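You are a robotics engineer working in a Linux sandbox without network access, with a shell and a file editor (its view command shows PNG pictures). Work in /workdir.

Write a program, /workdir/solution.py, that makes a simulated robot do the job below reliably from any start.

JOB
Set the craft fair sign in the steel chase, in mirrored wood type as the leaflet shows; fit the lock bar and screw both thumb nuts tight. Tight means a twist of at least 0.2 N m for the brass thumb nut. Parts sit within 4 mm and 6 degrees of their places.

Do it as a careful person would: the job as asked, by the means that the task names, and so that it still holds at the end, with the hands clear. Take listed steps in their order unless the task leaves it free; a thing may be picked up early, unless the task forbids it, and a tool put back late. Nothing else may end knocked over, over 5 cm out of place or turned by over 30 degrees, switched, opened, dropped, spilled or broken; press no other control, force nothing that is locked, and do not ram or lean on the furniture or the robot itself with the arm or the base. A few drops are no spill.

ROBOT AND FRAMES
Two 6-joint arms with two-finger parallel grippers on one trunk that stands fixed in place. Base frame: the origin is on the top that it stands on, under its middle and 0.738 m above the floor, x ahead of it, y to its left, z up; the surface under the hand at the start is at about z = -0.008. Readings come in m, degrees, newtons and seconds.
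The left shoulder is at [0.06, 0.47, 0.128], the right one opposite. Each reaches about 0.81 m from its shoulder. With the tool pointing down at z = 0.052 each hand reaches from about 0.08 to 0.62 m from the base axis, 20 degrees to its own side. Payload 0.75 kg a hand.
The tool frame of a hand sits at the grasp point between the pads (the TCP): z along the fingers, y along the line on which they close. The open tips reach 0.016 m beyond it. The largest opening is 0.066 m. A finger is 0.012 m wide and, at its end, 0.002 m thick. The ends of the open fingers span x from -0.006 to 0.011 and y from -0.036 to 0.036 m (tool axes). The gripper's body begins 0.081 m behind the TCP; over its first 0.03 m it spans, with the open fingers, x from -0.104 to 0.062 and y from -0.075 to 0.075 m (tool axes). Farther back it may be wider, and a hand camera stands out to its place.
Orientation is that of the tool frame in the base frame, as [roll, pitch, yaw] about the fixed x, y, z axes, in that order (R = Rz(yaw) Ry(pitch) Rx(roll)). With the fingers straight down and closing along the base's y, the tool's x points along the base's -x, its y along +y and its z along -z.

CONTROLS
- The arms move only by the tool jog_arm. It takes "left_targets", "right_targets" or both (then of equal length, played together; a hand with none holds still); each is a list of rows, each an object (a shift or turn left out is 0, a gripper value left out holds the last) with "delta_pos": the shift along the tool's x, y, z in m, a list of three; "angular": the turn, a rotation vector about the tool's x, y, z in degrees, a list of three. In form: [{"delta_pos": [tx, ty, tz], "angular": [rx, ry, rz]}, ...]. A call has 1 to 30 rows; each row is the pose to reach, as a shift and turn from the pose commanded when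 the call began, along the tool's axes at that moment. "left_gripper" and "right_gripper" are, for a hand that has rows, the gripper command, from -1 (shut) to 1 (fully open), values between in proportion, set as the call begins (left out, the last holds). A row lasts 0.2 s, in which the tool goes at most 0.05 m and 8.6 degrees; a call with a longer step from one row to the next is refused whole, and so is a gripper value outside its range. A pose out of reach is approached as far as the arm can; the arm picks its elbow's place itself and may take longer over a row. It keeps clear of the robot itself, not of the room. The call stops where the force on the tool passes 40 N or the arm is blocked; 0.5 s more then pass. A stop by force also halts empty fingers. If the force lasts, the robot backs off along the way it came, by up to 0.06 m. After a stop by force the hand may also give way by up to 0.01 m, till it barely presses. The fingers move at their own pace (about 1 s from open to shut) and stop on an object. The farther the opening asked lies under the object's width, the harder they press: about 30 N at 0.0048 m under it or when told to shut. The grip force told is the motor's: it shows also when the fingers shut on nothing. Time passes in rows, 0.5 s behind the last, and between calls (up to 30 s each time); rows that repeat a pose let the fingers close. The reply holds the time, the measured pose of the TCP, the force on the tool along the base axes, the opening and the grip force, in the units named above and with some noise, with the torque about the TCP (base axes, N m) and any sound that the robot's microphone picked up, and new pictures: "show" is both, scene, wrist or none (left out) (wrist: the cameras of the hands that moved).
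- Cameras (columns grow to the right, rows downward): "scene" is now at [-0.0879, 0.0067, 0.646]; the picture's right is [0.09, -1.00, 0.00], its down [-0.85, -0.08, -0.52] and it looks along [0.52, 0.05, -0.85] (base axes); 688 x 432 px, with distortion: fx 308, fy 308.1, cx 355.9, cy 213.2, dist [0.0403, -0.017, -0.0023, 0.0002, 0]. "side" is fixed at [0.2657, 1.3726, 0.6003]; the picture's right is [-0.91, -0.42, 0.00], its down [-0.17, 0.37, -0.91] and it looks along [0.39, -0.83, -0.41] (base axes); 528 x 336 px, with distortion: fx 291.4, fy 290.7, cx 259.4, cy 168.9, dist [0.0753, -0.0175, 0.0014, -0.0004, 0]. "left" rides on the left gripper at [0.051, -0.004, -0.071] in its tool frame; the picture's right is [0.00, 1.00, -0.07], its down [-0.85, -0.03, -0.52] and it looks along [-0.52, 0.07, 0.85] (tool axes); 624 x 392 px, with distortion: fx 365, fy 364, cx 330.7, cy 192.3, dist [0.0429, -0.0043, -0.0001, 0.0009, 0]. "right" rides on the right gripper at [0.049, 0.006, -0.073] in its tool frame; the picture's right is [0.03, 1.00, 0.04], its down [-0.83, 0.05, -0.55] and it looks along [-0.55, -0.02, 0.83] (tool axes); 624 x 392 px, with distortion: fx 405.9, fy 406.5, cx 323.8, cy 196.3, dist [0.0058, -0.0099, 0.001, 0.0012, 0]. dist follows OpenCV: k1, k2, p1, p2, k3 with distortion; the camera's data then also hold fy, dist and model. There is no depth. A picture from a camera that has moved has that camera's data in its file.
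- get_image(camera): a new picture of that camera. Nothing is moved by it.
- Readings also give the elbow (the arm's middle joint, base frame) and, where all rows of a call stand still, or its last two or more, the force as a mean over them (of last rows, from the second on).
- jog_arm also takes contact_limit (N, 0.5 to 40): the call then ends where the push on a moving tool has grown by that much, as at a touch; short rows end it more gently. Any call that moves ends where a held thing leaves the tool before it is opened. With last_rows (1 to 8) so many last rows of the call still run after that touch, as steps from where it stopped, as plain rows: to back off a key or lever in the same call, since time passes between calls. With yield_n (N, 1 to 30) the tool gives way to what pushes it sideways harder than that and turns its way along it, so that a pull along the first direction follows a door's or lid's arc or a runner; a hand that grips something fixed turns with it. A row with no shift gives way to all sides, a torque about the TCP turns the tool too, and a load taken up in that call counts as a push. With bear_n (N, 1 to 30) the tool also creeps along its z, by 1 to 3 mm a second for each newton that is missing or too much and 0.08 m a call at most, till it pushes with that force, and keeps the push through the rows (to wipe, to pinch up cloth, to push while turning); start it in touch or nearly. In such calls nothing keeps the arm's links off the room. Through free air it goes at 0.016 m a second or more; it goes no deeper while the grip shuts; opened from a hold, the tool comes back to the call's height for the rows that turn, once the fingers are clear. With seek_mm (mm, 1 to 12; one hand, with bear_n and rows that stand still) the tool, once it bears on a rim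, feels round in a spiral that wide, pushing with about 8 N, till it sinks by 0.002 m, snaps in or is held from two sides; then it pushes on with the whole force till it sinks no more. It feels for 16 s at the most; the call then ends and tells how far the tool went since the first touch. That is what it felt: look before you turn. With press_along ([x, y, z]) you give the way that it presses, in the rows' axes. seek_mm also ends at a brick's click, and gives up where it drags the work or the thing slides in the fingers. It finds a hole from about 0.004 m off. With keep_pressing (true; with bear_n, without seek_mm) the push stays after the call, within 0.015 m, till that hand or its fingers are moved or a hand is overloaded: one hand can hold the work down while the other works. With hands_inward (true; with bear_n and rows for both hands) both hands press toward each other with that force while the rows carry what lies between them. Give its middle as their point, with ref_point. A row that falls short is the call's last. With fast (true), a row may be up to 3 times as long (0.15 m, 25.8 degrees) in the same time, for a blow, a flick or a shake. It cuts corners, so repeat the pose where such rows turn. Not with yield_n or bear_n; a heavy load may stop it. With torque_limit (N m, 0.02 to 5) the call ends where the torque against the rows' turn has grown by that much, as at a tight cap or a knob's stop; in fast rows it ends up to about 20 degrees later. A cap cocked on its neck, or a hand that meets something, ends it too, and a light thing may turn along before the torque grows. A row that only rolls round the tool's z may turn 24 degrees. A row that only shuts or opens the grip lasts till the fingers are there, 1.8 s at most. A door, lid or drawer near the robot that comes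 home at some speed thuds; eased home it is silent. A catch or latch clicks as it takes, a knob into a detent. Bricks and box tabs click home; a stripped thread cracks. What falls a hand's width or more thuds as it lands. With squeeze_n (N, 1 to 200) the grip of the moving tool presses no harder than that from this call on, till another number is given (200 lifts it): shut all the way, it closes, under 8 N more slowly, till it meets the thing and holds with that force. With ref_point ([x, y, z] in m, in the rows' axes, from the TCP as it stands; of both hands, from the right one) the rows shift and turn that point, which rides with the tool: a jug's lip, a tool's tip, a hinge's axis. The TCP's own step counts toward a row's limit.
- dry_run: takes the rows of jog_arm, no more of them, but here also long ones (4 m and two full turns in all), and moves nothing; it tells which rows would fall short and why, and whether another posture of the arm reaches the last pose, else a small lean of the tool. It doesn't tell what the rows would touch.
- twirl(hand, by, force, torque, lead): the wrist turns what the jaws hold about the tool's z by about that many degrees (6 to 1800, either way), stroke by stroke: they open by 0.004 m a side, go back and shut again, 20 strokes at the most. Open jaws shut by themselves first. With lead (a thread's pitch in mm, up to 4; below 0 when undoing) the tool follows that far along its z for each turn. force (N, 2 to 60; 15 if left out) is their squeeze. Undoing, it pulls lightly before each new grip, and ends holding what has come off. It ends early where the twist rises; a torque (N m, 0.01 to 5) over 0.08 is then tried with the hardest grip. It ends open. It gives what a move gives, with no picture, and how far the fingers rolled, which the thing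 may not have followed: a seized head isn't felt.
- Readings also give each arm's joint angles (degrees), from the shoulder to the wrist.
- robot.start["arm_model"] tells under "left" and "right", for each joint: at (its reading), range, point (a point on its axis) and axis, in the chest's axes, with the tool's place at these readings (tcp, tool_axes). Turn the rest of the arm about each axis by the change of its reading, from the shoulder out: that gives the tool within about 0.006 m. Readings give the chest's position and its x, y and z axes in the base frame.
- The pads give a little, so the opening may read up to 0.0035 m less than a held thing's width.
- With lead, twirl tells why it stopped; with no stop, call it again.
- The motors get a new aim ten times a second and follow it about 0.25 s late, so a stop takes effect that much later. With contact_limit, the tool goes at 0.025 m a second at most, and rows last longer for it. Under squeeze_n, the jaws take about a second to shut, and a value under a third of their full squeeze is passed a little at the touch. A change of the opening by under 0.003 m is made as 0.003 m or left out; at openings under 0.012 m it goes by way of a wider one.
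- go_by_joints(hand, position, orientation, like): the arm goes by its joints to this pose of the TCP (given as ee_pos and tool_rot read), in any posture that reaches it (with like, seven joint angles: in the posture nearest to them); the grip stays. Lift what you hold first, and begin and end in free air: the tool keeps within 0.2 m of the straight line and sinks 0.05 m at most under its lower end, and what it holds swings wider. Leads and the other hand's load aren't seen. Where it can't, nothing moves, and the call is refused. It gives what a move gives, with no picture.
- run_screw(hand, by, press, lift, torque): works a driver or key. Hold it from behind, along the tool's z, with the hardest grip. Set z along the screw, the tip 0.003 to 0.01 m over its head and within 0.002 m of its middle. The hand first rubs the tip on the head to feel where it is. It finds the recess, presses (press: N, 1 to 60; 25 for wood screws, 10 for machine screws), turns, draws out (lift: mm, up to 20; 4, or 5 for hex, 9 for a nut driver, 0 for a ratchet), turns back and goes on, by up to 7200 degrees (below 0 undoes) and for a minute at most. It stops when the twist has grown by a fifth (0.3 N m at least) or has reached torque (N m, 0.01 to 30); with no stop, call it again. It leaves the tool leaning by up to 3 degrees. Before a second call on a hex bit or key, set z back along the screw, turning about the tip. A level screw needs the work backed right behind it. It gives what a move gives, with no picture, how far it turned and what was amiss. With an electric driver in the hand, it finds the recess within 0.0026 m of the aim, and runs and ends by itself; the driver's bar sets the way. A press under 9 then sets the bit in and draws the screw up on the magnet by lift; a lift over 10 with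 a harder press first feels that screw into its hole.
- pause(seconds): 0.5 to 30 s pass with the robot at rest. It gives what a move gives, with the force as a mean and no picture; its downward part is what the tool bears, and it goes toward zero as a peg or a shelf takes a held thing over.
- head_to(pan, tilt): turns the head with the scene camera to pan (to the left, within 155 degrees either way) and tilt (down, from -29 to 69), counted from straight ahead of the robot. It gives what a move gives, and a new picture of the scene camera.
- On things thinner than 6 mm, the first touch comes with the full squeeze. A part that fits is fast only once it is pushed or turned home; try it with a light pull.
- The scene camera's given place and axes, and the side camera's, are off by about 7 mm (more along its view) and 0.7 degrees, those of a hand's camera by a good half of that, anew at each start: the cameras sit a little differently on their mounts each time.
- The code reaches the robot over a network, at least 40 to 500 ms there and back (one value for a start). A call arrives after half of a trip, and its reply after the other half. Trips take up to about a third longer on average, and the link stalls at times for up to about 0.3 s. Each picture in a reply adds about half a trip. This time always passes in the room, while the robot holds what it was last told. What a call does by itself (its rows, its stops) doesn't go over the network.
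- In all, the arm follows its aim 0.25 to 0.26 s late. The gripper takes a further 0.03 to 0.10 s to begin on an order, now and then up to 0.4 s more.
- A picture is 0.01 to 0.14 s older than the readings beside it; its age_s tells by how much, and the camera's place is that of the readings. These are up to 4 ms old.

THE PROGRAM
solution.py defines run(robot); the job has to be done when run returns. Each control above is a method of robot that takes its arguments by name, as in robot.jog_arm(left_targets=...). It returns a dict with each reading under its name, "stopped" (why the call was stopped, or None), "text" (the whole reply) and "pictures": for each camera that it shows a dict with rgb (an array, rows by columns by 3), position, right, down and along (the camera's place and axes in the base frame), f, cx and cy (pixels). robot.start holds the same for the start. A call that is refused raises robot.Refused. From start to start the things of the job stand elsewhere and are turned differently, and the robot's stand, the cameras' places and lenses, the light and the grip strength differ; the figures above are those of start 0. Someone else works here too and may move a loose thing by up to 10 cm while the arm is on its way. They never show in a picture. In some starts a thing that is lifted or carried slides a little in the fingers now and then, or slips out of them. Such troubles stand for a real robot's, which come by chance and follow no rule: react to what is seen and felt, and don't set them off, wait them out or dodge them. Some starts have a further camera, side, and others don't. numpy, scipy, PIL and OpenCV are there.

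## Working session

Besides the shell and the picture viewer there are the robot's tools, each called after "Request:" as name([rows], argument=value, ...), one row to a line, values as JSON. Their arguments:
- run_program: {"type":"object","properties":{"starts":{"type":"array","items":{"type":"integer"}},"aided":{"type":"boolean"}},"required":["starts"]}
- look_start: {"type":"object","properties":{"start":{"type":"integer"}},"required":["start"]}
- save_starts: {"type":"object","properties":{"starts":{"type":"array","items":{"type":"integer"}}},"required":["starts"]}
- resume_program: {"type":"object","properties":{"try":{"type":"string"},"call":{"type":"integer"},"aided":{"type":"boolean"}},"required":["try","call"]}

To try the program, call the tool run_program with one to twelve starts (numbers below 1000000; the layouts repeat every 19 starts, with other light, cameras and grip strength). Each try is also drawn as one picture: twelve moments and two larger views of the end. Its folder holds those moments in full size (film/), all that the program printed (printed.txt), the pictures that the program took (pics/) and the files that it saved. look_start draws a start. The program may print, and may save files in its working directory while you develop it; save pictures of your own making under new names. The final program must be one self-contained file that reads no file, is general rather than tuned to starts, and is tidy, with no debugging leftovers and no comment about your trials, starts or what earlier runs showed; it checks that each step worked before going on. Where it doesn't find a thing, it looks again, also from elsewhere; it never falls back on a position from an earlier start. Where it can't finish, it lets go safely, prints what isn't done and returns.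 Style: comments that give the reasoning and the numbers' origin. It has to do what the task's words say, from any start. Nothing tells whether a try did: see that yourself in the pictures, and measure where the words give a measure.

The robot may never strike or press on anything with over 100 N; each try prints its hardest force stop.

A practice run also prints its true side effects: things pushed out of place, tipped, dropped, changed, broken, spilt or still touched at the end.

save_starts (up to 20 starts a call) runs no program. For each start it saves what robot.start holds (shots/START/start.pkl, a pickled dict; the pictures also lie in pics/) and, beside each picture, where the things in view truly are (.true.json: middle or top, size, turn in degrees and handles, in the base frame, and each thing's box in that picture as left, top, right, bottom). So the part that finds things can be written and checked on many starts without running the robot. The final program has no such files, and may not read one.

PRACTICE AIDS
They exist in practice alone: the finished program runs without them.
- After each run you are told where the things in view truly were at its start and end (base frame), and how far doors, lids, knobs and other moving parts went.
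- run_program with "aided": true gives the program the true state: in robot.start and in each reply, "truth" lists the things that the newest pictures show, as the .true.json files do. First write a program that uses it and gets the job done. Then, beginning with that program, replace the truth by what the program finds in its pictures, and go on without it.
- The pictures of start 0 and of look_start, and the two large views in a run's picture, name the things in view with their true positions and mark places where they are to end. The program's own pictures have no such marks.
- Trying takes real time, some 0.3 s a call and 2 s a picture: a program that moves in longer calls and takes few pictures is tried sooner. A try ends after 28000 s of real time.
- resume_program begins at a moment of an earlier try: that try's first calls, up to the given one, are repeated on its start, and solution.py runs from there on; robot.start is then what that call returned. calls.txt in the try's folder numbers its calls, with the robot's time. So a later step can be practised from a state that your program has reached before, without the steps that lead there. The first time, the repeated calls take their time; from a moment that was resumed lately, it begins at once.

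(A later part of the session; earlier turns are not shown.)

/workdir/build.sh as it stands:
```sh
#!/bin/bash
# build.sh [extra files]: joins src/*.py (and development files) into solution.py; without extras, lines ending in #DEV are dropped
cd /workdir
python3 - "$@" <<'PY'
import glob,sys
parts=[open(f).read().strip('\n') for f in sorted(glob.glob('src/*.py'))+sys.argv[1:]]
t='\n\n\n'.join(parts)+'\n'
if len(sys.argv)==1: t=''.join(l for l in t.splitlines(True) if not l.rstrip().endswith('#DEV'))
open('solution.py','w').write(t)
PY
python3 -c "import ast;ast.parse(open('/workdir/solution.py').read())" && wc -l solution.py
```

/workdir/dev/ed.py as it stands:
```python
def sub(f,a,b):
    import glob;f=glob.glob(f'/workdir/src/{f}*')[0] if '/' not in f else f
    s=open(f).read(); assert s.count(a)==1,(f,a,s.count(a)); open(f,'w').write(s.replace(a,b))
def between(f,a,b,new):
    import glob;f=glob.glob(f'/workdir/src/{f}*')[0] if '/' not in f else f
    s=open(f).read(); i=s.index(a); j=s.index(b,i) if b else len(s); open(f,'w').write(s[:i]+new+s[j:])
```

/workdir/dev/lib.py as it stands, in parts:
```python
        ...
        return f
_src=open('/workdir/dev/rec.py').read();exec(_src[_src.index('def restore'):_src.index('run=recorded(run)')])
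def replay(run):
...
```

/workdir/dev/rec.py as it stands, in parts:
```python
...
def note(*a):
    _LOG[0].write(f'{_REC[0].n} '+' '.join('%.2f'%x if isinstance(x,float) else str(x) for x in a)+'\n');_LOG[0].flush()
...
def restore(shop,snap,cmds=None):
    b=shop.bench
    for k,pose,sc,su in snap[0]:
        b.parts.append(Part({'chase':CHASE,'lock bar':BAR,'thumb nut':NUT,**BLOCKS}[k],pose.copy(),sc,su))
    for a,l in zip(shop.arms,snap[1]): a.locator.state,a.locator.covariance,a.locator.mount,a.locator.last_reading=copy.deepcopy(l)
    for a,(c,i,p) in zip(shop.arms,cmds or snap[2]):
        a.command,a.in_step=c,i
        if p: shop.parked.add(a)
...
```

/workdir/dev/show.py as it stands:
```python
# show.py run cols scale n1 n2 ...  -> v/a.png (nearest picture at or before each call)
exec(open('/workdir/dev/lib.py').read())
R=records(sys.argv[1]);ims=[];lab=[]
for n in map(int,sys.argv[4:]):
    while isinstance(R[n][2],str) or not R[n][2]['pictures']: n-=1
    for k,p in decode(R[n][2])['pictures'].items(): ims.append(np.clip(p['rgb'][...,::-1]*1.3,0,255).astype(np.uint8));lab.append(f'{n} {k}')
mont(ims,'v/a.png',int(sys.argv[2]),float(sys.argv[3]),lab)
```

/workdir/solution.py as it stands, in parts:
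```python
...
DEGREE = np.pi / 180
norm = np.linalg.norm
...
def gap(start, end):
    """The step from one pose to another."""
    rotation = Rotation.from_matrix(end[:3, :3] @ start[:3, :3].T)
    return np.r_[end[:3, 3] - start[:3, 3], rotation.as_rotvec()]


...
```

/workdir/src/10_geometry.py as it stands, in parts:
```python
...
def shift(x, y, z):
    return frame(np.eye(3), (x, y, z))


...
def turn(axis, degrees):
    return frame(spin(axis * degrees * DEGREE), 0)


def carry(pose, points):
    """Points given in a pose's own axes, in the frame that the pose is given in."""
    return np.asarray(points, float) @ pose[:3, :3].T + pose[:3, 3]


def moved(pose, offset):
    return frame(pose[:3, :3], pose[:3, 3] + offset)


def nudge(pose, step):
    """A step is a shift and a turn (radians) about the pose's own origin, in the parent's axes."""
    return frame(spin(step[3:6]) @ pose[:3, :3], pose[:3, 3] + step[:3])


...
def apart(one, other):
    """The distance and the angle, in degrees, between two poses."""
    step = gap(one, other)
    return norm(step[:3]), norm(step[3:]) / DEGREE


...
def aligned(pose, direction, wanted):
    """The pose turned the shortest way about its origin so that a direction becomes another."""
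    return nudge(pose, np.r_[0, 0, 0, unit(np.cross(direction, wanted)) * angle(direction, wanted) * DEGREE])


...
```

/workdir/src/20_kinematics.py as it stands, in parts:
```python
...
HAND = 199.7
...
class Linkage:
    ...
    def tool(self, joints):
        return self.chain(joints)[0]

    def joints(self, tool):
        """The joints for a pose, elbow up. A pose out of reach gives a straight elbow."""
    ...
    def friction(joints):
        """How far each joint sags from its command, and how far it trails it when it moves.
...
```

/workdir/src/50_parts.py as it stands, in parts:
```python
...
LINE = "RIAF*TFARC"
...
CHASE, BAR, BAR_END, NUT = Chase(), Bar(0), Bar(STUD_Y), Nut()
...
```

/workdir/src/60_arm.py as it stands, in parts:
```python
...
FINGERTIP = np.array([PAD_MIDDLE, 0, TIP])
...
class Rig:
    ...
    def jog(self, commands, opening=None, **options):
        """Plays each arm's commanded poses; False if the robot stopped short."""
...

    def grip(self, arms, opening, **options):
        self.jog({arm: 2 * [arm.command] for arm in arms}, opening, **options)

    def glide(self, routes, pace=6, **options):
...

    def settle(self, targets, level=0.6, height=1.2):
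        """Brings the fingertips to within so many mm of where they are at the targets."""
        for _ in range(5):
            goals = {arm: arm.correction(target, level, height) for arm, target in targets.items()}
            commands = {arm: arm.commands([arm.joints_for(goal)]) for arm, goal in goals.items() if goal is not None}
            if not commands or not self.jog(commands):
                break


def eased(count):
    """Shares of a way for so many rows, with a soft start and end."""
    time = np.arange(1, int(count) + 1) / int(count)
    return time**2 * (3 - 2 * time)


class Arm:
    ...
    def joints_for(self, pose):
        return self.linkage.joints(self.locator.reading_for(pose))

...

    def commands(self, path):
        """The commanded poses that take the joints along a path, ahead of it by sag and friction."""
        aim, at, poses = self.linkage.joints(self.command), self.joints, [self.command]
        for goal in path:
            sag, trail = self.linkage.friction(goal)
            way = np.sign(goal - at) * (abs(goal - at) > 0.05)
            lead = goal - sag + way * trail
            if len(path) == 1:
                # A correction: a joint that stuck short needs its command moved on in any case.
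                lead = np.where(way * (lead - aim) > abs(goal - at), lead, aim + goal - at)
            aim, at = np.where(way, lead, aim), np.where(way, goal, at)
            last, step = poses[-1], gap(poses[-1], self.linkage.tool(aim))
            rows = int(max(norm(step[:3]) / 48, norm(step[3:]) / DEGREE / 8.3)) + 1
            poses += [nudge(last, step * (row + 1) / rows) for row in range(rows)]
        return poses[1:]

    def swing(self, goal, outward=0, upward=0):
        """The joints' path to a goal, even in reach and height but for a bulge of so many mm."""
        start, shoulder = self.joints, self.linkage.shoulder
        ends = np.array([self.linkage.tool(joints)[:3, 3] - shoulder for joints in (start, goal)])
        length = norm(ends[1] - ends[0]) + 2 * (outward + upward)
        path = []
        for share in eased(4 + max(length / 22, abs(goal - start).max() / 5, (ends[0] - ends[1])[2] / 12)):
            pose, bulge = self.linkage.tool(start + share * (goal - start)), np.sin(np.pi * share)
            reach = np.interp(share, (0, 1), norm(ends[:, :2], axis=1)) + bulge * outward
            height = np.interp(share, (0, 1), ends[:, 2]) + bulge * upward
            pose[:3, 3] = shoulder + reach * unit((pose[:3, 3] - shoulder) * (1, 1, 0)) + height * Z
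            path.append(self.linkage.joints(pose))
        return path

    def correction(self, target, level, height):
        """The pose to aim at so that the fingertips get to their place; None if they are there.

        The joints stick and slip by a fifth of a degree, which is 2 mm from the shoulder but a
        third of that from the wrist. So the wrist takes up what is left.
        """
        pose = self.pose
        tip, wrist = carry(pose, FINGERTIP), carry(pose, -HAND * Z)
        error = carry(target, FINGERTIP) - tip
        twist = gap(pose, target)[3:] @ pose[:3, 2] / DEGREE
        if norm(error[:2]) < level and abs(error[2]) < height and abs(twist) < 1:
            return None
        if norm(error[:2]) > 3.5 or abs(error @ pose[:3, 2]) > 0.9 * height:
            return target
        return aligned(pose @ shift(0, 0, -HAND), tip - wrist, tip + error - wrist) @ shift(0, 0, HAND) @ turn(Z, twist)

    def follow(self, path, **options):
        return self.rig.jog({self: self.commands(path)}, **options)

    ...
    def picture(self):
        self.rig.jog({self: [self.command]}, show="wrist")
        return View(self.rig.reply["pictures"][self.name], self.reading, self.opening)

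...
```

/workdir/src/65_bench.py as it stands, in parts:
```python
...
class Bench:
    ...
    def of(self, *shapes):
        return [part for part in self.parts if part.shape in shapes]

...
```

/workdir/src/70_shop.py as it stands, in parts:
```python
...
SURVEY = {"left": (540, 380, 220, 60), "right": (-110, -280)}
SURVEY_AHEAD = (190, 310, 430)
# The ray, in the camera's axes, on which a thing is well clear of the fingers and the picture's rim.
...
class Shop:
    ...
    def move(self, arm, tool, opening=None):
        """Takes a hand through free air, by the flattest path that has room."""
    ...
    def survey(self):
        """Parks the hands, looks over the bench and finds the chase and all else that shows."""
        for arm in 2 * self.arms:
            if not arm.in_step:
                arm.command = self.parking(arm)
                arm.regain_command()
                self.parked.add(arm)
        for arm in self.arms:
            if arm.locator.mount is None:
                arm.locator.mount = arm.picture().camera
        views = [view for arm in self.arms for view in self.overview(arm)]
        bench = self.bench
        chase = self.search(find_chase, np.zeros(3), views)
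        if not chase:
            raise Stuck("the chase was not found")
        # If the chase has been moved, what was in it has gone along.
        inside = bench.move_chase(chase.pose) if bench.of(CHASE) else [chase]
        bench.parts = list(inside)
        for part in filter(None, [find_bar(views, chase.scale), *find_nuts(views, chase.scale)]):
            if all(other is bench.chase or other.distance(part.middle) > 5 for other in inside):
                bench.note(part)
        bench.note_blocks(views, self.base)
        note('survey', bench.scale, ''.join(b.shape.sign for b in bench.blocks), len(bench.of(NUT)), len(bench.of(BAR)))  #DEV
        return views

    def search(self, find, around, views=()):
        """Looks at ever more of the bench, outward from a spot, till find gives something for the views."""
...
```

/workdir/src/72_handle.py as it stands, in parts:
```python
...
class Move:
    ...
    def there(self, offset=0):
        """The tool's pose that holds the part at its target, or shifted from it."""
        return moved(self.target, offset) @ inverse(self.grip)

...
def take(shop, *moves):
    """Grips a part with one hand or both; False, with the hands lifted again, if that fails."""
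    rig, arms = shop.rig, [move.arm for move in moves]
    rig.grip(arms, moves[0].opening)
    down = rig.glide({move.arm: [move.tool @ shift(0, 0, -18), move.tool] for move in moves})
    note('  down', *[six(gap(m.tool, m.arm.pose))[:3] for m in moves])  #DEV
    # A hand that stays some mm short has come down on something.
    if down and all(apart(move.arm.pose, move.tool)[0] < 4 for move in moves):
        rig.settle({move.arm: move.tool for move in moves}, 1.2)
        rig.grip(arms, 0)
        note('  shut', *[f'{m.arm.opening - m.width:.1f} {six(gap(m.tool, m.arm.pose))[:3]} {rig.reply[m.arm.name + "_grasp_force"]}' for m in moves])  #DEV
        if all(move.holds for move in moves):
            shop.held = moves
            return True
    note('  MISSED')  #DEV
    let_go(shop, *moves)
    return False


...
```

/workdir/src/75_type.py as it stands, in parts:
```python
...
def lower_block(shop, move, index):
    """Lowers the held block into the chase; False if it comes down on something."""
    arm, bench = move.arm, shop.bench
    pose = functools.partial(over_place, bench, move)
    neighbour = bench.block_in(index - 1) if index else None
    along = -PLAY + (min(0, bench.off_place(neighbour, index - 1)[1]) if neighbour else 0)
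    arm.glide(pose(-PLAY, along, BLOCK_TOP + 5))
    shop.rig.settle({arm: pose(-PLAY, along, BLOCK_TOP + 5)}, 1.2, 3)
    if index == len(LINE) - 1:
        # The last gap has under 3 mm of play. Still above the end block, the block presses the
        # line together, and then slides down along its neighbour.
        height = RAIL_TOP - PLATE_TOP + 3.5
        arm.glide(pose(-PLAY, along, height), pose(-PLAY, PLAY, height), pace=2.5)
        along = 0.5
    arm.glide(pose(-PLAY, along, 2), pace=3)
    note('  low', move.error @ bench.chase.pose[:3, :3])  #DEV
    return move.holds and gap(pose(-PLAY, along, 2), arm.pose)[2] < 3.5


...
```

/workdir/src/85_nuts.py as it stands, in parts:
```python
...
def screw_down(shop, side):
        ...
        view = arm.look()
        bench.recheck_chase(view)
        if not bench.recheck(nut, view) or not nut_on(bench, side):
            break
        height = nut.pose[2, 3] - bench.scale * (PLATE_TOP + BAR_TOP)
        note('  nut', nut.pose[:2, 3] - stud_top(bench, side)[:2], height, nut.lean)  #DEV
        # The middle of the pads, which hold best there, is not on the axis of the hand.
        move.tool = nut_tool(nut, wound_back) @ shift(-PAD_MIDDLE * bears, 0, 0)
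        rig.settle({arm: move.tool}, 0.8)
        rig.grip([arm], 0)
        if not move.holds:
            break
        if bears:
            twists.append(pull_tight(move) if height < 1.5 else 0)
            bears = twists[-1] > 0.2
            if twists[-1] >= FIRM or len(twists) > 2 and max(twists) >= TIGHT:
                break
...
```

```bash
cd /workdir && grep -av unread runs/019_start0/notes.txt | sed -n 52,100p | cut -c1-150; python3 dev/show.py 019_start0 3 0.7 34 36 38 40 42 44
```

```text
130 search [-84. 136.   0.]
133 search [-18. -16.   0.]
136 search [-158.   74.    0.]
138 search [-158.  156.    0.]
141 search [ 52. -40.   0.]
143 search [-68. 262.   0.]
146 search [-236.   74.    0.]
149 search [128. -44.   0.]
152 search [-236.  156.    0.]
154 search [-234.  -34.    0.]
156 search [-140. -138.    0.]
158 search [  54. -140.    0.]
160 search [ 34. 312.   0.]
162 search [104. 280.   0.]
166 search [ -40. -214.    0.]
170 search [176. 284.   0.]
174 search [-192. -202.    0.]
174 move flower [-193. -343.   -1.] 0 right True [-43.  45.   9.] tilt 20 20
178   down [ 0.06 -0.05 -0.54]
179   shut -1.0 [ 0.37 -0.12 -0.56] 30.0
182   held [-0.68 -0.    2.25 -0.07  0.97  0.34] 0.73
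182   chase [0.47 0.27 0.13] 0.79 93
184   low [-3.3  -4.87 -0.16]
185   home [-0.31  0.56 -0.34] [8.9, 20.9, -0.6]
188   chase [-0.38 -0.21 -0.14] 0.82 132
188   placed True [-0.5  -0.47 -0.   -0.    0.    0.21]
188   off 4 [-0.26  0.05 -0.    0.09] [ 0.   -0.18 -0.    0.25] [-0.15 -0.25 -0.    0.35]
188 move letter T [110. 248.  11.] 0 left True [-44.  19.   9.] tilt 0 0
193   down [-0.87 -0.14 -1.37]
195   shut -1.1 [-0.47 -0.12  1.2 ] 30.4
198   held [-0.41  0.03  5.05 -0.52 -0.07 -0.21] 0.92
198   chase [ 0.13 -0.11 -0.04] 0.77 125
200   low [-3.49 -3.93  2.01]
201   home [-0.35 -0.27 -0.18] [-2.9, 2.0, 4.3]
204   chase [-0.09 -0.    0.01] 0.79 160
204   placed True [-0.38 -0.51 -0.    0.   -0.   -0.44]
204   off 5 [-0.31 -0.14 -0.    0.24] [-0.25 -0.22 -0.    0.16] [-0.27 -0.52 -0.    0.45]
204 move letter F [ -20. -321.   11.] 0 right True [-45.  -3.   9.] tilt 10 10
210   down [ 0.73 -0.21 -0.4 ]
211   shut -1.1 [-0.    0.39 -1.  ] 30.0
214   held [-0.68 -0.03 -0.17 -0.05 -0.66 -0.03] 0.78
214   chase [-0.28 -0.77  0.03] 0.77 140
216   low [-3.34 -5.28  0.95]
217   home [0.09 0.58 0.08] [6.1, 13.2, -1.9]
220   chase [ 0.09  0.56 -0.05] 0.80 169
220   placed True [ 0.11  0.25 -0.    0.    0.    0.07]
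220   off 6 [-0.04  0.26 -0.    0.3 ] [ 0.06  0.09 -0.    0.23] [ 0.06 -0.3  -0.    0.12]
220 move letter A [ -28. -382.   11.] 0 right True [-46. -27.   9.] tilt 0 0
224   down [ 0.37 -1.45  0.56]
```

View /workdir/v/a.png

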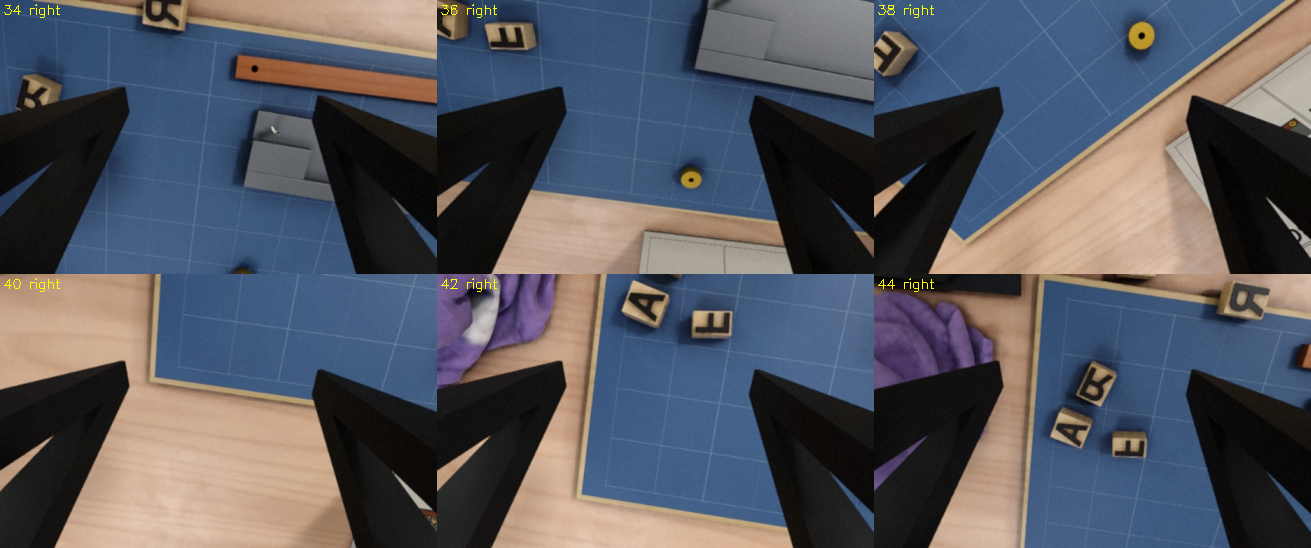

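```bash
cd /workdir && cat dev/cmdlog.py; python3 dev/cmdlog.py 019_start0 57 70; python3 dev/cmdlog.py 019_start4 283 293
```

```text
# cmdlog.py run first last: commanded and read joints, forces
exec(open('/workdir/dev/lib.py').read())
R=records(sys.argv[1]);a,b=int(sys.argv[2]),int(sys.argv[3])
L={h:Linkage(s) for h,s in SIDES.items()}
C={h:rpose(R[0][2],h) for h in L}
for n,(name,k,r) in enumerate(R):
    if not n or isinstance(r,str): continue
    hs=[]
    if name=='go_by_joints':
        C[k['hand']]=frame(Rotation.from_euler('xyz',k['orientation'],degrees=True).as_matrix(),1000*np.array(k['position']));hs=[k['hand']]
    elif name=='jog_arm':
        for h in L:
            if h+'_targets' in k:
                t=k[h+'_targets'][-1];hs.append(h)
                C[h]=C[h]@frame(spin(np.array(t['angular'])*DEGREE),1000*np.array(t['delta_pos']))
                if r['stopped']: C[h]=rpose(r,h)
    elif 'hand' in k: hs=[k['hand']]
    if a<=n<=b:
        for h in hs:
            P=rpose(r,h);q=L[h].joints(P);c=L[h].joints(C[h]);sag,tr=Linkage.friction(q)
            print(n,h[0],len(k.get(h+'_targets',[])),'t%.1f'%r['time'],'pos',P[:3,3],'cmd-pos',C[h][:3,3]-P[:3,3],'lead/trail',(c-q+sag)/tr,'F',np.array(r[h+'_ft_force']),'w %.1f'%(1000*r[h+'_width']),'STOP' if r['stopped'] else '')
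57 r 24 t165.2 pos [ 290.1 -417.   248.7] cmd-pos [-1.86 -1.78  3.15] lead/trail [-1.97 -1.28  1.34  0.06 -0.39 -2.31] F [7.  1.7 2.5] w 45.5 
58 l 24 t170.9 pos [373.7  -0.1  80.2] cmd-pos [-0.67 -3.2   8.8 ] lead/trail [ 1.35  0.82 -0.48 -0.14  0.35  0.29] F [-9.4 13.5 -2.9] w 66.0 
59 l 1 t172.0 pos [373.7  -0.1  80.2] cmd-pos [-0.67 -3.2   8.8 ] lead/trail [ 1.35  0.82 -0.48 -0.14  0.35  0.29] F [-9.5 14.  -2.5] w 66.0 
60 l 2 t173.8 pos [373.7  -0.1  80.2] cmd-pos [-0.67 -3.2   8.8 ] lead/trail [ 1.35  0.82 -0.48 -0.14  0.35  0.29] F [-4.5  8.8 -1. ] w 46.0 
61 l 13 t177.3 pos [371.2  -1.9  31.8] cmd-pos [ 0.23 -2.54  5.57] lead/trail [ 0.51  0.91  0.55  0.51 -0.84 -0.32] F [-2.1  4.   2.4] w 46.0 
62 l 1 t178.3 pos [374.7  -2.4  33.6] cmd-pos [ 4.33 -4.45 28.11] lead/trail [-0.56 -1.14 -0.39 -0.24 -0.23  1.52] F [ 1.4 -1.2 -5.4] w 46.0 
63 l 1 t179.3 pos [373.6  -1.8  35.9] cmd-pos [ 2.43 -3.97 25.66] lead/trail [-0.25 -1.12  0.56  1.07 -0.57  0.93] F [ 1.1 -3.2 -3.3] w 46.0 
64 l 1 t180.3 pos [373.6  -1.9  34.9] cmd-pos [ 0.63 -4.22 23.39] lead/trail [ 1.66 -1.01  1.06 -1.99 -0.76  0.23] F [ 11.6 -18.1  -1. ] w 46.0 
65 l 1 t181.4 pos [371.8  -1.   31. ] cmd-pos [-0.64 -1.53  6.35] lead/trail [ 1.05  0.82  0.59 -0.83  0.77 -0.49] F [-3.8  4.7 -0.3] w 46.0 
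66 l 1 t182.4 pos [374.3  -3.7  34.3] cmd-pos [ 3.76 -3.8  27.41] lead/trail [-0.87 -1.36  0.91  0.93 -1.52  1.31] F [ 1.5 -0.8 -4.5] w 46.0 
67 l 2 t183.8 pos [374.8  -4.9  37.1] cmd-pos [ 3.26 -2.6  24.61] lead/trail [-0.73 -0.93  0.23  0.09  0.54  1.02] F [  9.5 -13.5  -0.1] w 32.5 
68 l 8 t186.2 pos [373.5  -0.6  80.9] cmd-pos [ 2.95 -2.61 27.82] lead/trail [-0.53 -0.58 -2.8  -0.1   3.2  -0.16] F [ 2.1 -2.3 -4.8] w 32.5 
69 l 19 t191.0 pos [307.4 214.4  82.9] cmd-pos [ 1.53 -0.18  9.41] lead/trail [-1.24 -1.18  0.94  0.81 -0.35  0.73] F [ 6.  -6.  -0.7] w 32.5 
70 l 1 t192.1 pos [307.9 214.9  83.3] cmd-pos [ 1.03 -0.68  9.01] lead/trail [-0.58 -0.99  0.77  0.74  0.03  0.29] F [ 5.6 -6.7 -0.2] w 32.5 
283 l 19 t692.5 pos [460.6  27.3  80. ] cmd-pos [ 1.24 -3.94  9.49] lead/trail [ 0.54  1.14 -1.78  1.54  0.72 -1.06] F [-4.   3.3  1. ] w 65.8 
284 l 1 t693.4 pos [460.8  27.   80. ] cmd-pos [ 1.04 -3.64  9.49] lead/trail [ 0.54  1.17 -1.93  1.38  1.37 -0.43] F [-4.5  4.7  1.1] w 65.8 
285 l 2 t695.2 pos [460.7  27.1  79.8] cmd-pos [ 1.14 -3.74  9.69] lead/trail [ 0.4   1.14 -1.84  1.86  1.1  -0.67] F [-11.6  11.8  -1.5] w 35.8 
286 l 14 t698.7 pos [458.7  26.2  22. ] cmd-pos [ 0.44 -4.27  7.1 ] lead/trail [ 0.71  1.23 -1.24  2.38  1.22 -1.37] F [-1.5  1.9  2.7] w 35.8 
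287 l 1 t699.5 pos [458.3  24.4  23.2] cmd-pos [ 1.41 -4.31  8.71] lead/trail [ 0.85  0.96 -0.71  0.84 -0.33 -0.22] F [-11.3  11.3  -0.2] w 35.8 
288 l 1 t700.4 pos [459.3  23.7  23.4] cmd-pos [ 2.63 -3.06 26.07] lead/trail [ 0.78 -1.36  2.   -1.96 -1.96  0.62] F [ 12.3 -11.7  -2.6] w 35.8 
289 l 1 t701.2 pos [459.6  25.7  24.4] cmd-pos [ 2.41 -4.32 26.44] lead/trail [ 0.79 -0.97  0.06 -0.31  0.55 -1.26] F [ 12.5 -13.1  -1.6] w 35.8 
290 l 1 t702.1 pos [459.9  24.9  25.6] cmd-pos [ 2.4  -6.07 25.96] lead/trail [ 0.88 -0.87  0.05  1.8  -1.08 -1.61] F [-0.3  1.5 -3.3] w 35.8 
291 l 2 t703.5 pos [460.6  22.3  27.2] cmd-pos [ 1.7  -3.47 24.36] lead/trail [ 0.89 -0.89  0.57 -0.88  0.48  1.92] F [ 12.5 -12.5   0.5] w 23.0 
292 l 9 t706.0 pos [459.2  24.9  78.8] cmd-pos [ 1.79 -3.66 30.33] lead/trail [ 0.88 -0.76 -2.48 -0.76  2.78  1.96] F [ 2.8 -2.5 -5.4] w 23.0 
293 l 11 t708.9 pos [413.3 100.7  77.2] cmd-pos [ 1.8  -0.85 20.32] lead/trail [-0.49 -1.43  1.22  0.53 -0.93 -0.62] F [ 9.7 -9.7 -1.5] w 23.0 
```

```bash
cd /workdir && python3 - <<'E'
exec(open('dev/ed.py').read())
sub('60','''        self.jog({arm: 2 * [arm.command] for arm in arms}, opening, **options)
''','''        self.jog({arm: 2 * arm.at_rest() for arm in arms}, opening)
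''')
sub('60','def grip(self, arms, opening, **options):','def grip(self, arms, opening):')
between('60','    def settle(','def eased','''    def settle(self, targets, level, over=1.2, under=1.2):
        """Brings the fingertips to within so many mm beside, over and under their places at the targets."""
        for _ in range(5):
            goals = {arm: arm.correction(target, level, over, under) for arm, target in targets.items()}
            commands = {arm: arm.commands([arm.joints_for(goal)]) for arm, goal in goals.items() if goal is not None}
            if not commands or not self.jog(commands):
                break


''')
between('60','    def commands(','    def swing','''    def commands(self, path):
        """The commanded poses that take the joints along a path, ahead of it by sag and friction."""
        at, poses = self.joints, [self.command]
        aim = at - self.linkage.friction(at)[0]
        for goal in path:
            sag, trail = self.linkage.friction(goal)
            way = np.sign(goal - at) * (abs(goal - at) > 0.05)
            lead = goal - sag + way * trail
            if len(path) == 1:
                # A correction: a joint that stuck short needs its command moved on in any case.
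                lead = way * np.maximum(way * lead, way * (self.linkage.joints(self.command) + goal - at))
            aim, at = np.where(way, lead, aim), np.where(way, goal, at)
            last, step = poses[-1], gap(poses[-1], self.linkage.tool(aim))
            rows = int(max(norm(step[:3]) / 48, norm(step[3:]) / DEGREE / 8.3)) + 1
            poses += [nudge(last, step * (row + 1) / rows) for row in range(rows)]
        return poses[1:]

    def at_rest(self):
        """The command that just bears the arm's weight. A joint left straining at its friction creeps."""
        return self.commands([self.joints])

''')
between('60','    def correction(','    def follow','''    def correction(self, target, level, over, under):
        """The pose to aim at so that the fingertips get to their place; None if they are there.

        The joints stick and slip by a fifth of a degree, which is 2 mm from the shoulder but a
        third of that from the wrist. So the wrist takes up what is left.
        """
        pose = self.pose
        tip, wrist = carry(pose, FINGERTIP), carry(pose, -HAND * Z)
        error = carry(target, FINGERTIP) - tip
        if not -over < error[2] < under:
            return target
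        target, error = moved(target, -error[2] * Z), error * (1, 1, 0)
        twist = gap(pose, target)[3:] @ pose[:3, 2] / DEGREE
        if norm(error) < level and abs(twist) < 1:
            return None
        if norm(error) > 3.5:
            return target
        return aligned(pose @ shift(0, 0, -HAND), tip - wrist, tip + error - wrist) @ shift(0, 0, HAND) @ turn(Z, twist)

''')
sub('60','self.rig.jog({self: [self.command]}, show="wrist")','self.rig.jog({self: self.at_rest()}, show="wrist")')
sub('72','''    if down and all(apart(move.arm.pose, move.tool)[0] < 4 for move in moves):
        rig.settle({move.arm: move.tool for move in moves}, 1.2)
''','''    if down and all(gap(move.tool, move.arm.pose)[2] < 4 for move in moves):
        rig.settle({move.arm: move.tool for move in moves}, 1.2, under=4)
''')
sub('75','BLOCK_TOP + 5)}, 1.2, 3)','BLOCK_TOP + 5)}, 1.2, 3, 3)')
sub('85','rig.settle({arm: move.tool}, 0.8)','rig.settle({arm: move.tool}, 0.8, 2, 3)')
sub('70','SURVEY_AHEAD = (190, 310, 430)','SURVEY_AHEAD = (150, 275, 400)')
sub('70','''        note('survey', bench.scale''','''        self.search(lambda _: len(bench.blocks) >= len(LINE), np.zeros(3), views)
        note('survey', bench.scale''')
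sub('70','''len(bench.of(BAR)))  #DEV
        return views
''','''len(bench.of(BAR)))  #DEV
''')
sub('/workdir/dev/rec.py',"a.locator.last_reading=copy.deepcopy(l)","a.locator.last_reading=copy.deepcopy(l);a.locator.calibrated=True")
E
./build.sh dev/rec.py
```

```text
2470 solution.py
```

Request:
run_program(starts=[4,0], aided=true)

```text
start 4: the program ran to its end; ended at 1423 s after 691 calls; force stops 0; side effects: none; picture: runs/020_start4/film.png
truly, at the start (base frame, m): steel type chase middle [0.317, 0.069, 0.018], turned -91.0 degrees; letter r block middle [0.304, 0.354, 0.014], turned -48.0 degrees; letter i block middle [0.23, 0.475, 0.014], turned -144.0 degrees; letter a block middle [0.302, -0.167, 0.014], turned -71.0 degrees; letter f block middle [0.397, 0.376, 0.014], turned -174.0 degrees; flower block middle [0.399, -0.156, 0.014], turned -19.0 degrees; letter t block middle [0.236, 0.283, 0.014], turned -80.0 degrees; letter f block middle [0.28, -0.258, 0.014], turned 0.0 degrees; letter a block middle [0.297, 0.47, 0.014], turned -75.0 degrees; letter r block middle [0.377, -0.255, 0.014], turned 78.0 degrees; letter c block middle [0.325, -0.322, 0.014], turned 92.0 degrees; lock bar middle [0.218, -0.019, 0.008], turned -91.0 degrees; brass thumb nut middle [0.501, 0.189, 0.01], turned 70.0 degrees; brass thumb nut middle [0.46, 0.021, 0.01], turned 100.0 degrees; blue work board middle [0.361, 0.068, -0.003], turned -91.0 degrees; typesetting leaflet middle [0.66, 0.023, 0.123], turned -92.0 degrees
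truly, at the end (base frame, m): steel type chase middle [0.316, 0.068, 0.018], turned -90.0 degrees; letter r block middle [0.321, 0.178, 0.023], turned -90.0 degrees; letter i block middle [0.32, 0.158, 0.023], turned -90.0 degrees; letter a block middle [0.32, 0.137, 0.023], turned -90.0 degrees; letter f block middle [0.32, 0.113, 0.023], turned -90.0 degrees; flower block middle [0.32, 0.086, 0.023], turned -90.0 degrees; letter t block middle [0.32, 0.059, 0.023], turned -90.0 degrees; letter f block middle [0.32, 0.037, 0.023], turned -90.0 degrees; letter a block middle [0.319, 0.013, 0.023], turned -90.0 degrees; letter r block middle [0.319, -0.015, 0.023], turned -90.0 degrees; letter c block middle [0.319, -0.041, 0.023], turned -90.0 degrees; lock bar middle [0.291, 0.069, 0.018], turned -90.0 degrees; brass thumb nut middle [0.316, 0.228, 0.034], turned 7.0 degrees; brass thumb nut middle [0.333, 0.247, 0.029], turned 115.0 degrees; purple t-shirt middle [0.324, -0.495, 0.023], its own corners (two of the hem, then the upper outer ends) [[0.237, -0.502, -0.008], [0.311, -0.49, -0.008], [0.369, -0.595, -0.008], [0.266, -0.419, -0.008]], the middle of its top edge [0.411, -0.523, -0.008], 21% lying open; yellow round brick middle [0.274, 0.423, -0.186], turned 89.0 degrees
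Not done: a thumb nut was not found. 0 of 10 blocks are not set, the lock bar is on, and 2 of 2 thumb nuts are not tight.

start 0: the program ran to its end; ended at 1662 s after 692 calls; force stops 0; side effects: none; picture: runs/020_start0/film.png
truly, at the start (base frame, m): steel type chase middle [0.293, 0.107, 0.019], turned -95.0 degrees; letter r block middle [0.242, -0.282, 0.014], turned -111.0 degrees; letter i block middle [0.227, 0.447, 0.014], turned 150.0 degrees; letter a block middle [0.252, 0.325, 0.014], turned 113.0 degrees; letter f block middle [0.289, 0.483, 0.014], turned -124.0 degrees; flower block middle [0.127, -0.255, 0.002], turned -179.0 degrees; letter t block middle [0.463, 0.319, 0.014], turned -149.0 degrees; letter f block middle [0.302, -0.243, 0.014], turned 4.0 degrees; letter a block middle [0.29, -0.303, 0.014], turned 163.0 degrees; letter r block middle [0.157, -0.16, 0.014], turned 175.0 degrees; letter c block middle [0.285, 0.404, 0.014], turned 121.0 degrees; lock bar middle [0.205, 0.084, 0.009], turned 88.0 degrees; brass thumb nut middle [0.452, 0.265, 0.011], turned -48.0 degrees; brass thumb nut middle [0.44, -0.063, 0.011], turned 66.0 degrees; blue work board middle [0.339, 0.077, -0.002], turned -93.0 degrees; typesetting leaflet middle [0.652, 0.093, 0.124], turned -93.0 degrees
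truly, at the end (base frame, m): steel type chase middle [0.277, 0.104, 0.019], turned -100.0 degrees; letter r block middle [0.266, 0.021, 0.024], turned -100.0 degrees; letter i block middle [0.297, 0.19, 0.024], turned -100.0 degrees; letter a block middle [0.293, 0.17, 0.024], turned -100.0 degrees; letter f block middle [0.289, 0.146, 0.024], turned -100.0 degrees; flower block middle [0.284, 0.121, 0.024], turned -100.0 degrees; letter t block middle [0.279, 0.095, 0.024], turned -100.0 degrees; letter f block middle [0.275, 0.073, 0.024], turned -100.0 degrees; letter a block middle [0.271, 0.049, 0.024], turned -100.0 degrees; letter r block middle [0.301, 0.21, 0.024], turned -100.0 degrees; letter c block middle [0.261, -0.004, 0.024], turned -100.0 degrees; lock bar middle [0.253, 0.108, 0.018], turned 79.0 degrees; brass thumb nut middle [0.282, 0.266, 0.032], turned -83.0 degrees; brass thumb nut middle [0.224, -0.05, 0.032], turned -121.0 degrees; purple t-shirt middle [0.282, -0.485, 0.024], its own corners (two of the hem, then the upper outer ends) [[0.194, -0.489, -0.007], [0.269, -0.479, -0.007], [0.323, -0.587, -0.007], [0.227, -0.407, -0.007]], the middle of its top edge [0.368, -0.516, -0.007], 21% lying open; blue work board middle [0.34, 0.077, -0.002], turned -93.0 degrees
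Not done: a thumb nut was not found. 2 of 10 blocks are not set, the lock bar is on, and 1 of 2 thumb nuts are not tight.
```

```bash
cd /workdir && awk '/inspected/{p=1} p' runs/020_start4/notes.txt | grep -av "unread\|search\|chase" | head -70 | cut -c1-150
```

```text
228 inspected [-0.31 -0.19 -0.    0.01] [-0.31 -0.26 -0.    0.01] [-0.45 -0.37 -0.    0.11] [-0.42 -0.6  -0.    0.06] [-0.18 -0.68 -0.    0.07] [-0.13
235   end [-0.23  0.54 -0.8   0.04  0.45  0.1 ] 0.98
236   end [ 0.11 -0.65 -1.08  0.08  0.14  0.05] 0.99
238   down [-0.49  1.02  0.14] [ 0.16 -2.13 -0.09]
240   shut -0.6 [-0.49  1.12 -0.16] 32.9 -0.6 [ 0.08  0.17 -0.24] 33.0
243   held [ 0.95  0.08  0.23 -0.22  0.81 -0.06] 0.92
244   held [ 0.41  0.08  0.21 -0.46  0.48 -0.13] 0.95
246   held [-0.12  0.07  0.28 -0.55  0.16 -0.09] 0.89
247   held [-0.27  0.09  0.39 -0.44  0.16  0.24] 0.96
252   over stud [0.09 0.38 2.72] [-0.07 -0.07  3.13]
253   on stud [ 0.04  0.08 -6.  ] [-0.76 -0.33 -4.45]
254   held [-0.06  0.03 -0.09 -0.03 -1.1  -0.11] 0.94
255   held [-0.04 -0.01 -0.    0.32 -0.58  0.1 ] 0.96
256   down [-0.73  0.62  6.77] [-0.36  0.32  7.12]
259   seated [-0.3   0.09  0.83  0.16 -0.37 -0.  ] 0.64
260   seated [-0.44  0.15  0.43 -0.43 -0.49 -0.01] 0.72
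260 move thumb nut [137. 123.   8.] 0 left True [-68. 163.  27.] tilt 0 0
266   down [ 0.22  1.58 -0.62]
268   shut -0.7 [ 0.25 -0.53 -0.84] 32.9
271   held [-0.27  0.07 -0.68 -0.4   0.78  0.  ] 0.95
273   held [ 0.17  0.11 -0.23 -0.38  0.15  0.  ] 0.92
277   over stud [ 0.1  -0.09  2.26]
278   on stud [-0.48 -0.21 -3.45]
279   held [ 0.17 -0.13  0.29  0.09  0.62 -0.01] 0.92
282   placed True [ 0.03 -1.3   3.25 -0.22 -0.27 -0.  ]
282 move thumb nut [-69. 162.  38.] 0 left True [-68. 163.  27.] tilt 0 0
286   down [-0.41  0.67  0.38]
287   shut -1.2 [ 0.41  0.29 -0.24] 33.4
290   held [-0.44  0.29  2.89  0.52  0.64 -0.03] 0.97
292   held [-0.15  0.07  0.12 -0.34 -0.24  0.02] 0.95
292   over stud [0.13 0.06 2.71]
293   on stud [ 1.11 -1.13  0.54]
295   held [-0.59  0.26 -0.39 -1.36 -0.44  0.06] 0.93
299   over stud [-0.3   0.04  2.85]
300   on stud [ 0.4  -1.17  0.3 ]
302   held [-0.24 -0.14 -0.95  0.4  -1.39  0.04] 0.95
306   over stud [-0.01  0.18  1.51]
307   on stud [ 1.02 -1.3   0.85]
309   held [-0.52 -0.05 -0.09  0.18 -1.36  0.04] 0.90
314   over stud [0.18 0.85 2.24]
315   on stud [ 1.21 -1.37  0.16]
317   held [-1.06 -0.08 -0.54  0.08 -3.1   0.09] 0.77
319   over stud [-0.31 -0.11  1.59]
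320   on stud [-0.64 -0.24  0.46]
322   held [-0.05 -0.11 -0.21  0.38 -0.59  0.04] 0.83
327   over stud [-0.14  0.82  1.42]
328   on stud [ 1.53 -0.92  0.87]
330   held [-0.23  0.13  0.12 -0.48 -0.58 -0.03] 0.85
333   over stud [-0.21  0.95  3.08]
334   on stud [0.07 0.57 0.35]
336   held [-0.06 -0.23  0.04  0.9  -0.09  0.09] 0.87
339   over stud [-0.38 -0.87  2.11]
340   on stud [-0.01 -1.25 -0.02]
342   held [-0.01  0.12 -0.3  -0.22 -0.61 -0.01] 0.81
347   over stud [ 0.72 -0.01  3.15]
348   on stud [ 0.96 -0.28  0.7 ]
350   held [-0.39  0.02  0.38 -0.17 -0.34 -0.01] 0.82
352   over stud [-0.67  0.49  2.61]
353   on stud [ 0.62  0.77 -0.33]
355   held [-0.17 -0.07  0.17  0.31 -0.34  0.04] 0.85
360   over stud [ 0.7  -1.13  1.25]
361   on stud [ 0.26 -0.88 -0.48]
363   held [-0.04 -0.01 -0.08 -0.02 -0.29  0.  ] 0.88
364   over stud [0.1  0.96 3.18]
365   on stud [ 0.5   0.58 -0.16]
365   PUT AWAY [22.2]
370 move thumb nut [100. -45.   8.] 0 left False [52. 30.  0.] tilt 13 13
374   down [-1.37  1.39 -3.37]
377   shut -0.5 [0.26 0.12 2.69] 32.6
380   held [-0.38  0.08  1.69 -0.28  0.13 -0.06] 0.80
```

```bash
cd /workdir && awk '/thumb nut/{p=1} p' runs/020_start0/notes.txt | grep -av "unread\|search" | head -130 | cut -c1-130
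```

```text
267 move thumb nut [102. 194.   7.] 0 left True [-67. 189.  27.] tilt 0 0
273   down [-0.99  0.87 -2.14]
275   shut -0.3 [ 0.36 -0.16 -2.26] 29.7
278   held [-0.48  0.07 -1.61 -0.4  -0.16 -0.  ] 0.92
278   chase [ 0.34 -0.21  0.02] 0.87 63
280   held [ 0.33  0.03 -0.36 -0.21  0.2  -0.  ] 0.85
280   chase [0.09 0.19 0.02] 0.91 47
281   over stud [ 0.1  -0.18  2.56]
282   on stud [-0.52  0.48 -4.9 ]
283   held [ 0.18  0.05  0.16 -0.25  0.04 -0.  ] 0.88
283   chase [-0.29  0.07  0.02] 0.86 39
286   chase [-0.17 -0.28  0.06] 0.85 45
286   placed True [-0.09 -0.99  0.2  -0.61 -0.65 -0.  ]
290   chase [ 0.13  0.1  -0.02] 0.90 23
290   nut [-0.03 -0.16] 5.59 0.27
295   stroke -150.10 0.00 [1.1, -2.1, 7.3] [ 0.78 -0.54 -1.48]
297   chase [-0.05 -0.06 -0.02] 0.93 21
297   nut [ 0.08 -0.16] 4.85 0.32
303   stroke -150.46 0.00 [1.3, -1.6, 4.9] [ 0.03 -0.27 -1.83]
305   chase [-0.05  0.05 -0.02] 0.89 21
305   nut [ 0.09 -0.08] 3.99 0.41
309   stroke -150.89 0.05 [-4.2, 3.8, 9.3] [-0.67 -0.23 -0.76]
311   chase [-0.05  0.01 -0.01] 0.94 22
311   nut [-0.  -0.2] 3.28 0.20
317   stroke -150.47 -0.01 [1.6, -0.2, 8.2] [-0.36  0.12 -3.58]
319   chase [-0.02 -0.   -0.01] 0.95 21
319   nut [ 0.02 -0.24] 2.64 0.27
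325   stroke -151.68 -0.04 [2.7, -2.3, 4.3] [ 0.3  -0.13 -3.5 ]
327   chase [-0.04 -0.01 -0.01] 0.95 21
327   nut [-0.01 -0.06] 1.68 0.33
335   stroke -150.74 -0.01 [0.5, -1.5, 4.8] [ 0.55 -0.68 -2.07]
337   chase [-0.07 -0.   -0.02] 0.92 21
337   nut [-0.06 -0.14] 0.89 0.27
345   > jog_arm stopped in row 9 (left hand): the torque grew by the amount asked; the commanded pose is now the measured one
345   stroke 75.92 -0.15 [0.0, -0.3, -0.3] [-0.6  -0.39 -1.13]
347   chase [ 0.02  0.01 -0.01] 0.91 21
347   nut [-0.04 -0.15] 0.95 0.54
353   twist 0.38 lag 0.52 [0.   0.09] 22.00
354   twist 0.39 lag 0.55 [0.02 0.2 ] 22.10
355   twist 0.46 lag 0.60 [-0.03  0.38] 22.20
357 move thumb nut [ 108. -134.    7.] 0 right True [ -78. -132.   27.] tilt 0 0
363   down [ 3.43  0.2  -2.26]
369   shut -1.0 [3.2  2.81 5.42] 30.1
372   held [ 1.54 -0.07  2.73  0.52  0.74  0.  ] 0.87
372   chase [-0.04  0.16  0.04] 0.70 45
374   held [ 0.11  0.12 -0.22 -0.44 -0.16  0.  ] 0.85
374   chase [-0.04  0.03  0.02] 0.93 27
379   over stud [1.73 0.32 2.6 ]
380   on stud [3.73 1.84 0.31]
382   held [ 0.02  0.08 -0.7  -0.19 -0.94 -0.  ] 0.87
382   chase [-0.01 -0.1   0.01] 0.76 34
387   over stud [ 0.84 -0.65  2.41]
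388   on stud [2.8  0.98 1.01]
390   held [-0.16  0.01  0.11 -0.1  -0.26 -0.  ] 0.87
390   chase [-0.06  0.    0.03] 0.94 25
395   over stud [3.46 1.24 3.84]
396   on stud [4.35 3.29 0.34]
398   held [-0.12 -0.   -0.9   0.22 -1.72  0.01] 0.92
398   chase [-0.09  0.11  0.03] 0.78 35
400   over stud [0.52 0.18 2.46]
401   on stud [2.99 1.68 1.45]
403   held [-0.14 -0.12 -0.07  0.34 -0.41  0.01] 0.91
403   chase [ 0.07 -0.   -0.01] 0.97 26
408   over stud [2.79 0.42 3.61]
409   on stud [4.42 2.11 1.4 ]
411   held [-0.11 -0.    0.12  0.12 -0.01  0.01] 0.88
411   chase [-0.05  0.    0.  ] 0.84 30
416   over stud [ 1.55 -0.13  2.06]
417   on stud [3.5  1.23 1.23]
419   held [-0.14  0.    0.07 -0.07 -0.31 -0.01] 0.89
419   chase [ 0.02  0.08 -0.  ] 0.78 31
424   over stud [ 1.33 -0.26  0.77]
425   on stud [2.15 0.35 0.93]
427   held [ 0.06 -0.02 -0.38  0.03 -0.45 -0.  ] 0.94
427   chase [ 0.02 -0.   -0.  ] 0.76 32
432   over stud [ 1.01 -0.73  2.16]
433   on stud [3.26 1.26 1.51]
435   held [-0.02  0.02 -0.01 -0.08 -0.04 -0.01] 0.92
435   chase [ 0.01 -0.02  0.  ] 0.87 31
440   over stud [ 0.7  -0.84  2.79]
441   on stud [2.8  1.32 0.9 ]
443   held [-0.08 -0.    0.01 -0.01 -0.1  -0.  ] 0.93
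443   chase [ 0.01 -0.02 -0.  ] 0.96 26
448   over stud [0.66 0.76 1.38]
449   on stud [2.64 2.43 1.13]
451   held [-0.01  0.    0.   -0.08  0.07 -0.01] 0.91
451   chase [-0.  0.  0.] 0.82 32
456   over stud [ 1.02 -1.64  1.56]
457   on stud [ 1.94 -0.12  1.04]
459   held [-0.11  0.02  0.12 -0.02 -0.11 -0.  ] 0.91
459   chase [-0.04  0.04  0.01] 0.81 32
463   over stud [0.28 1.21 2.67]
464   on stud [ 1.    2.64 -0.36]
464   PUT AWAY [22.0]
471 move thumb nut [ -79. -193.    7.] 0 right True [ -78. -132.   27.] tilt 0 0
475   down [ 2.42  0.95 -2.18]
478   shut -1.2 [ 1.55  0.25 -1.59] 30.3
481   held [ 0.1  -0.05 -1.36  0.32 -0.24  0.  ] 0.91
481   chase [-0.07 -0.06  0.02] 0.71 49
483   held [ 0.33  0.08 -0.36 -0.27  0.5  -0.  ] 0.90
483   chase [ 0.02 -0.   -0.  ] 0.95 26
485   over stud [0.29 0.12 1.95]
486   on stud [ 0.67  2.06 -0.98]
488   held [ 0.16  0.07 -1.56  0.06 -3.1  -0.01] 0.95
488   chase [-0.04  0.    0.01] 0.74 34
493   over stud [-0.73  0.03  3.01]
494   on stud [ 0.74  1.51 -3.88]
495   held [-0.78  0.09  1.15 -1.26  0.93 -0.06] 0.90
495   chase [ 0.04 -0.   -0.  ] 0.82 32
498   chase [-0.04 -0.15  0.01] 0.81 39
498   placed True [ 0.17  0.56 -0.08  1.42  0.22 -0.  ]
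504   chase [ 0.01 -0.36  0.01] 0.97 15
504   nut [0.48 0.46] 5.90 1.33
512   stroke 148.69 0.03 [-4.9, -7.6, 7.8] [-0.41  1.56 -1.63]
514   chase [-0.04  0.06  0.01] 0.95 15
514   nut [0.63 0.47] 5.09 1.70
521   stroke 149.28 0.03 [-1.9, -3.4, 7.9] [-0.29  1.09 -3.28]
523   chase [0.08 0.12 0.  ] 0.96 14
523   nut [0.56 0.44] 4.40 1.55
528   stroke 149.47 0.01 [-0.2, -0.5, 10.5] [-0.38  1.63 -1.77]
530   chase [-0.05  0.01  0.01] 0.98 13
530   nut [0.67 0.43] 3.60 1.70
538   stroke 148.34 0.07 [-2.5, -2.2, 5.0] [-0.55  2.46 -3.72]
540   chase [-0.34  0.09  0.  ] 0.97 19
540   nut [0.82 0.42] 2.97 0.87
548   stroke 148.59 -0.02 [-2.5, -3.1, 8.4] [ 0.11  0.27 -3.  ]
550   chase [-0.06 -0.01  0.  ] 0.97 14
550   nut [0.88 0.58] 2.61 1.73
558   stroke 148.98 0.01 [-5.4, -11.2, 8.1] [-0.08 -0.22 -4.11]
560   chase [-0.1  -0.17 -0.  ] 0.06 14
```

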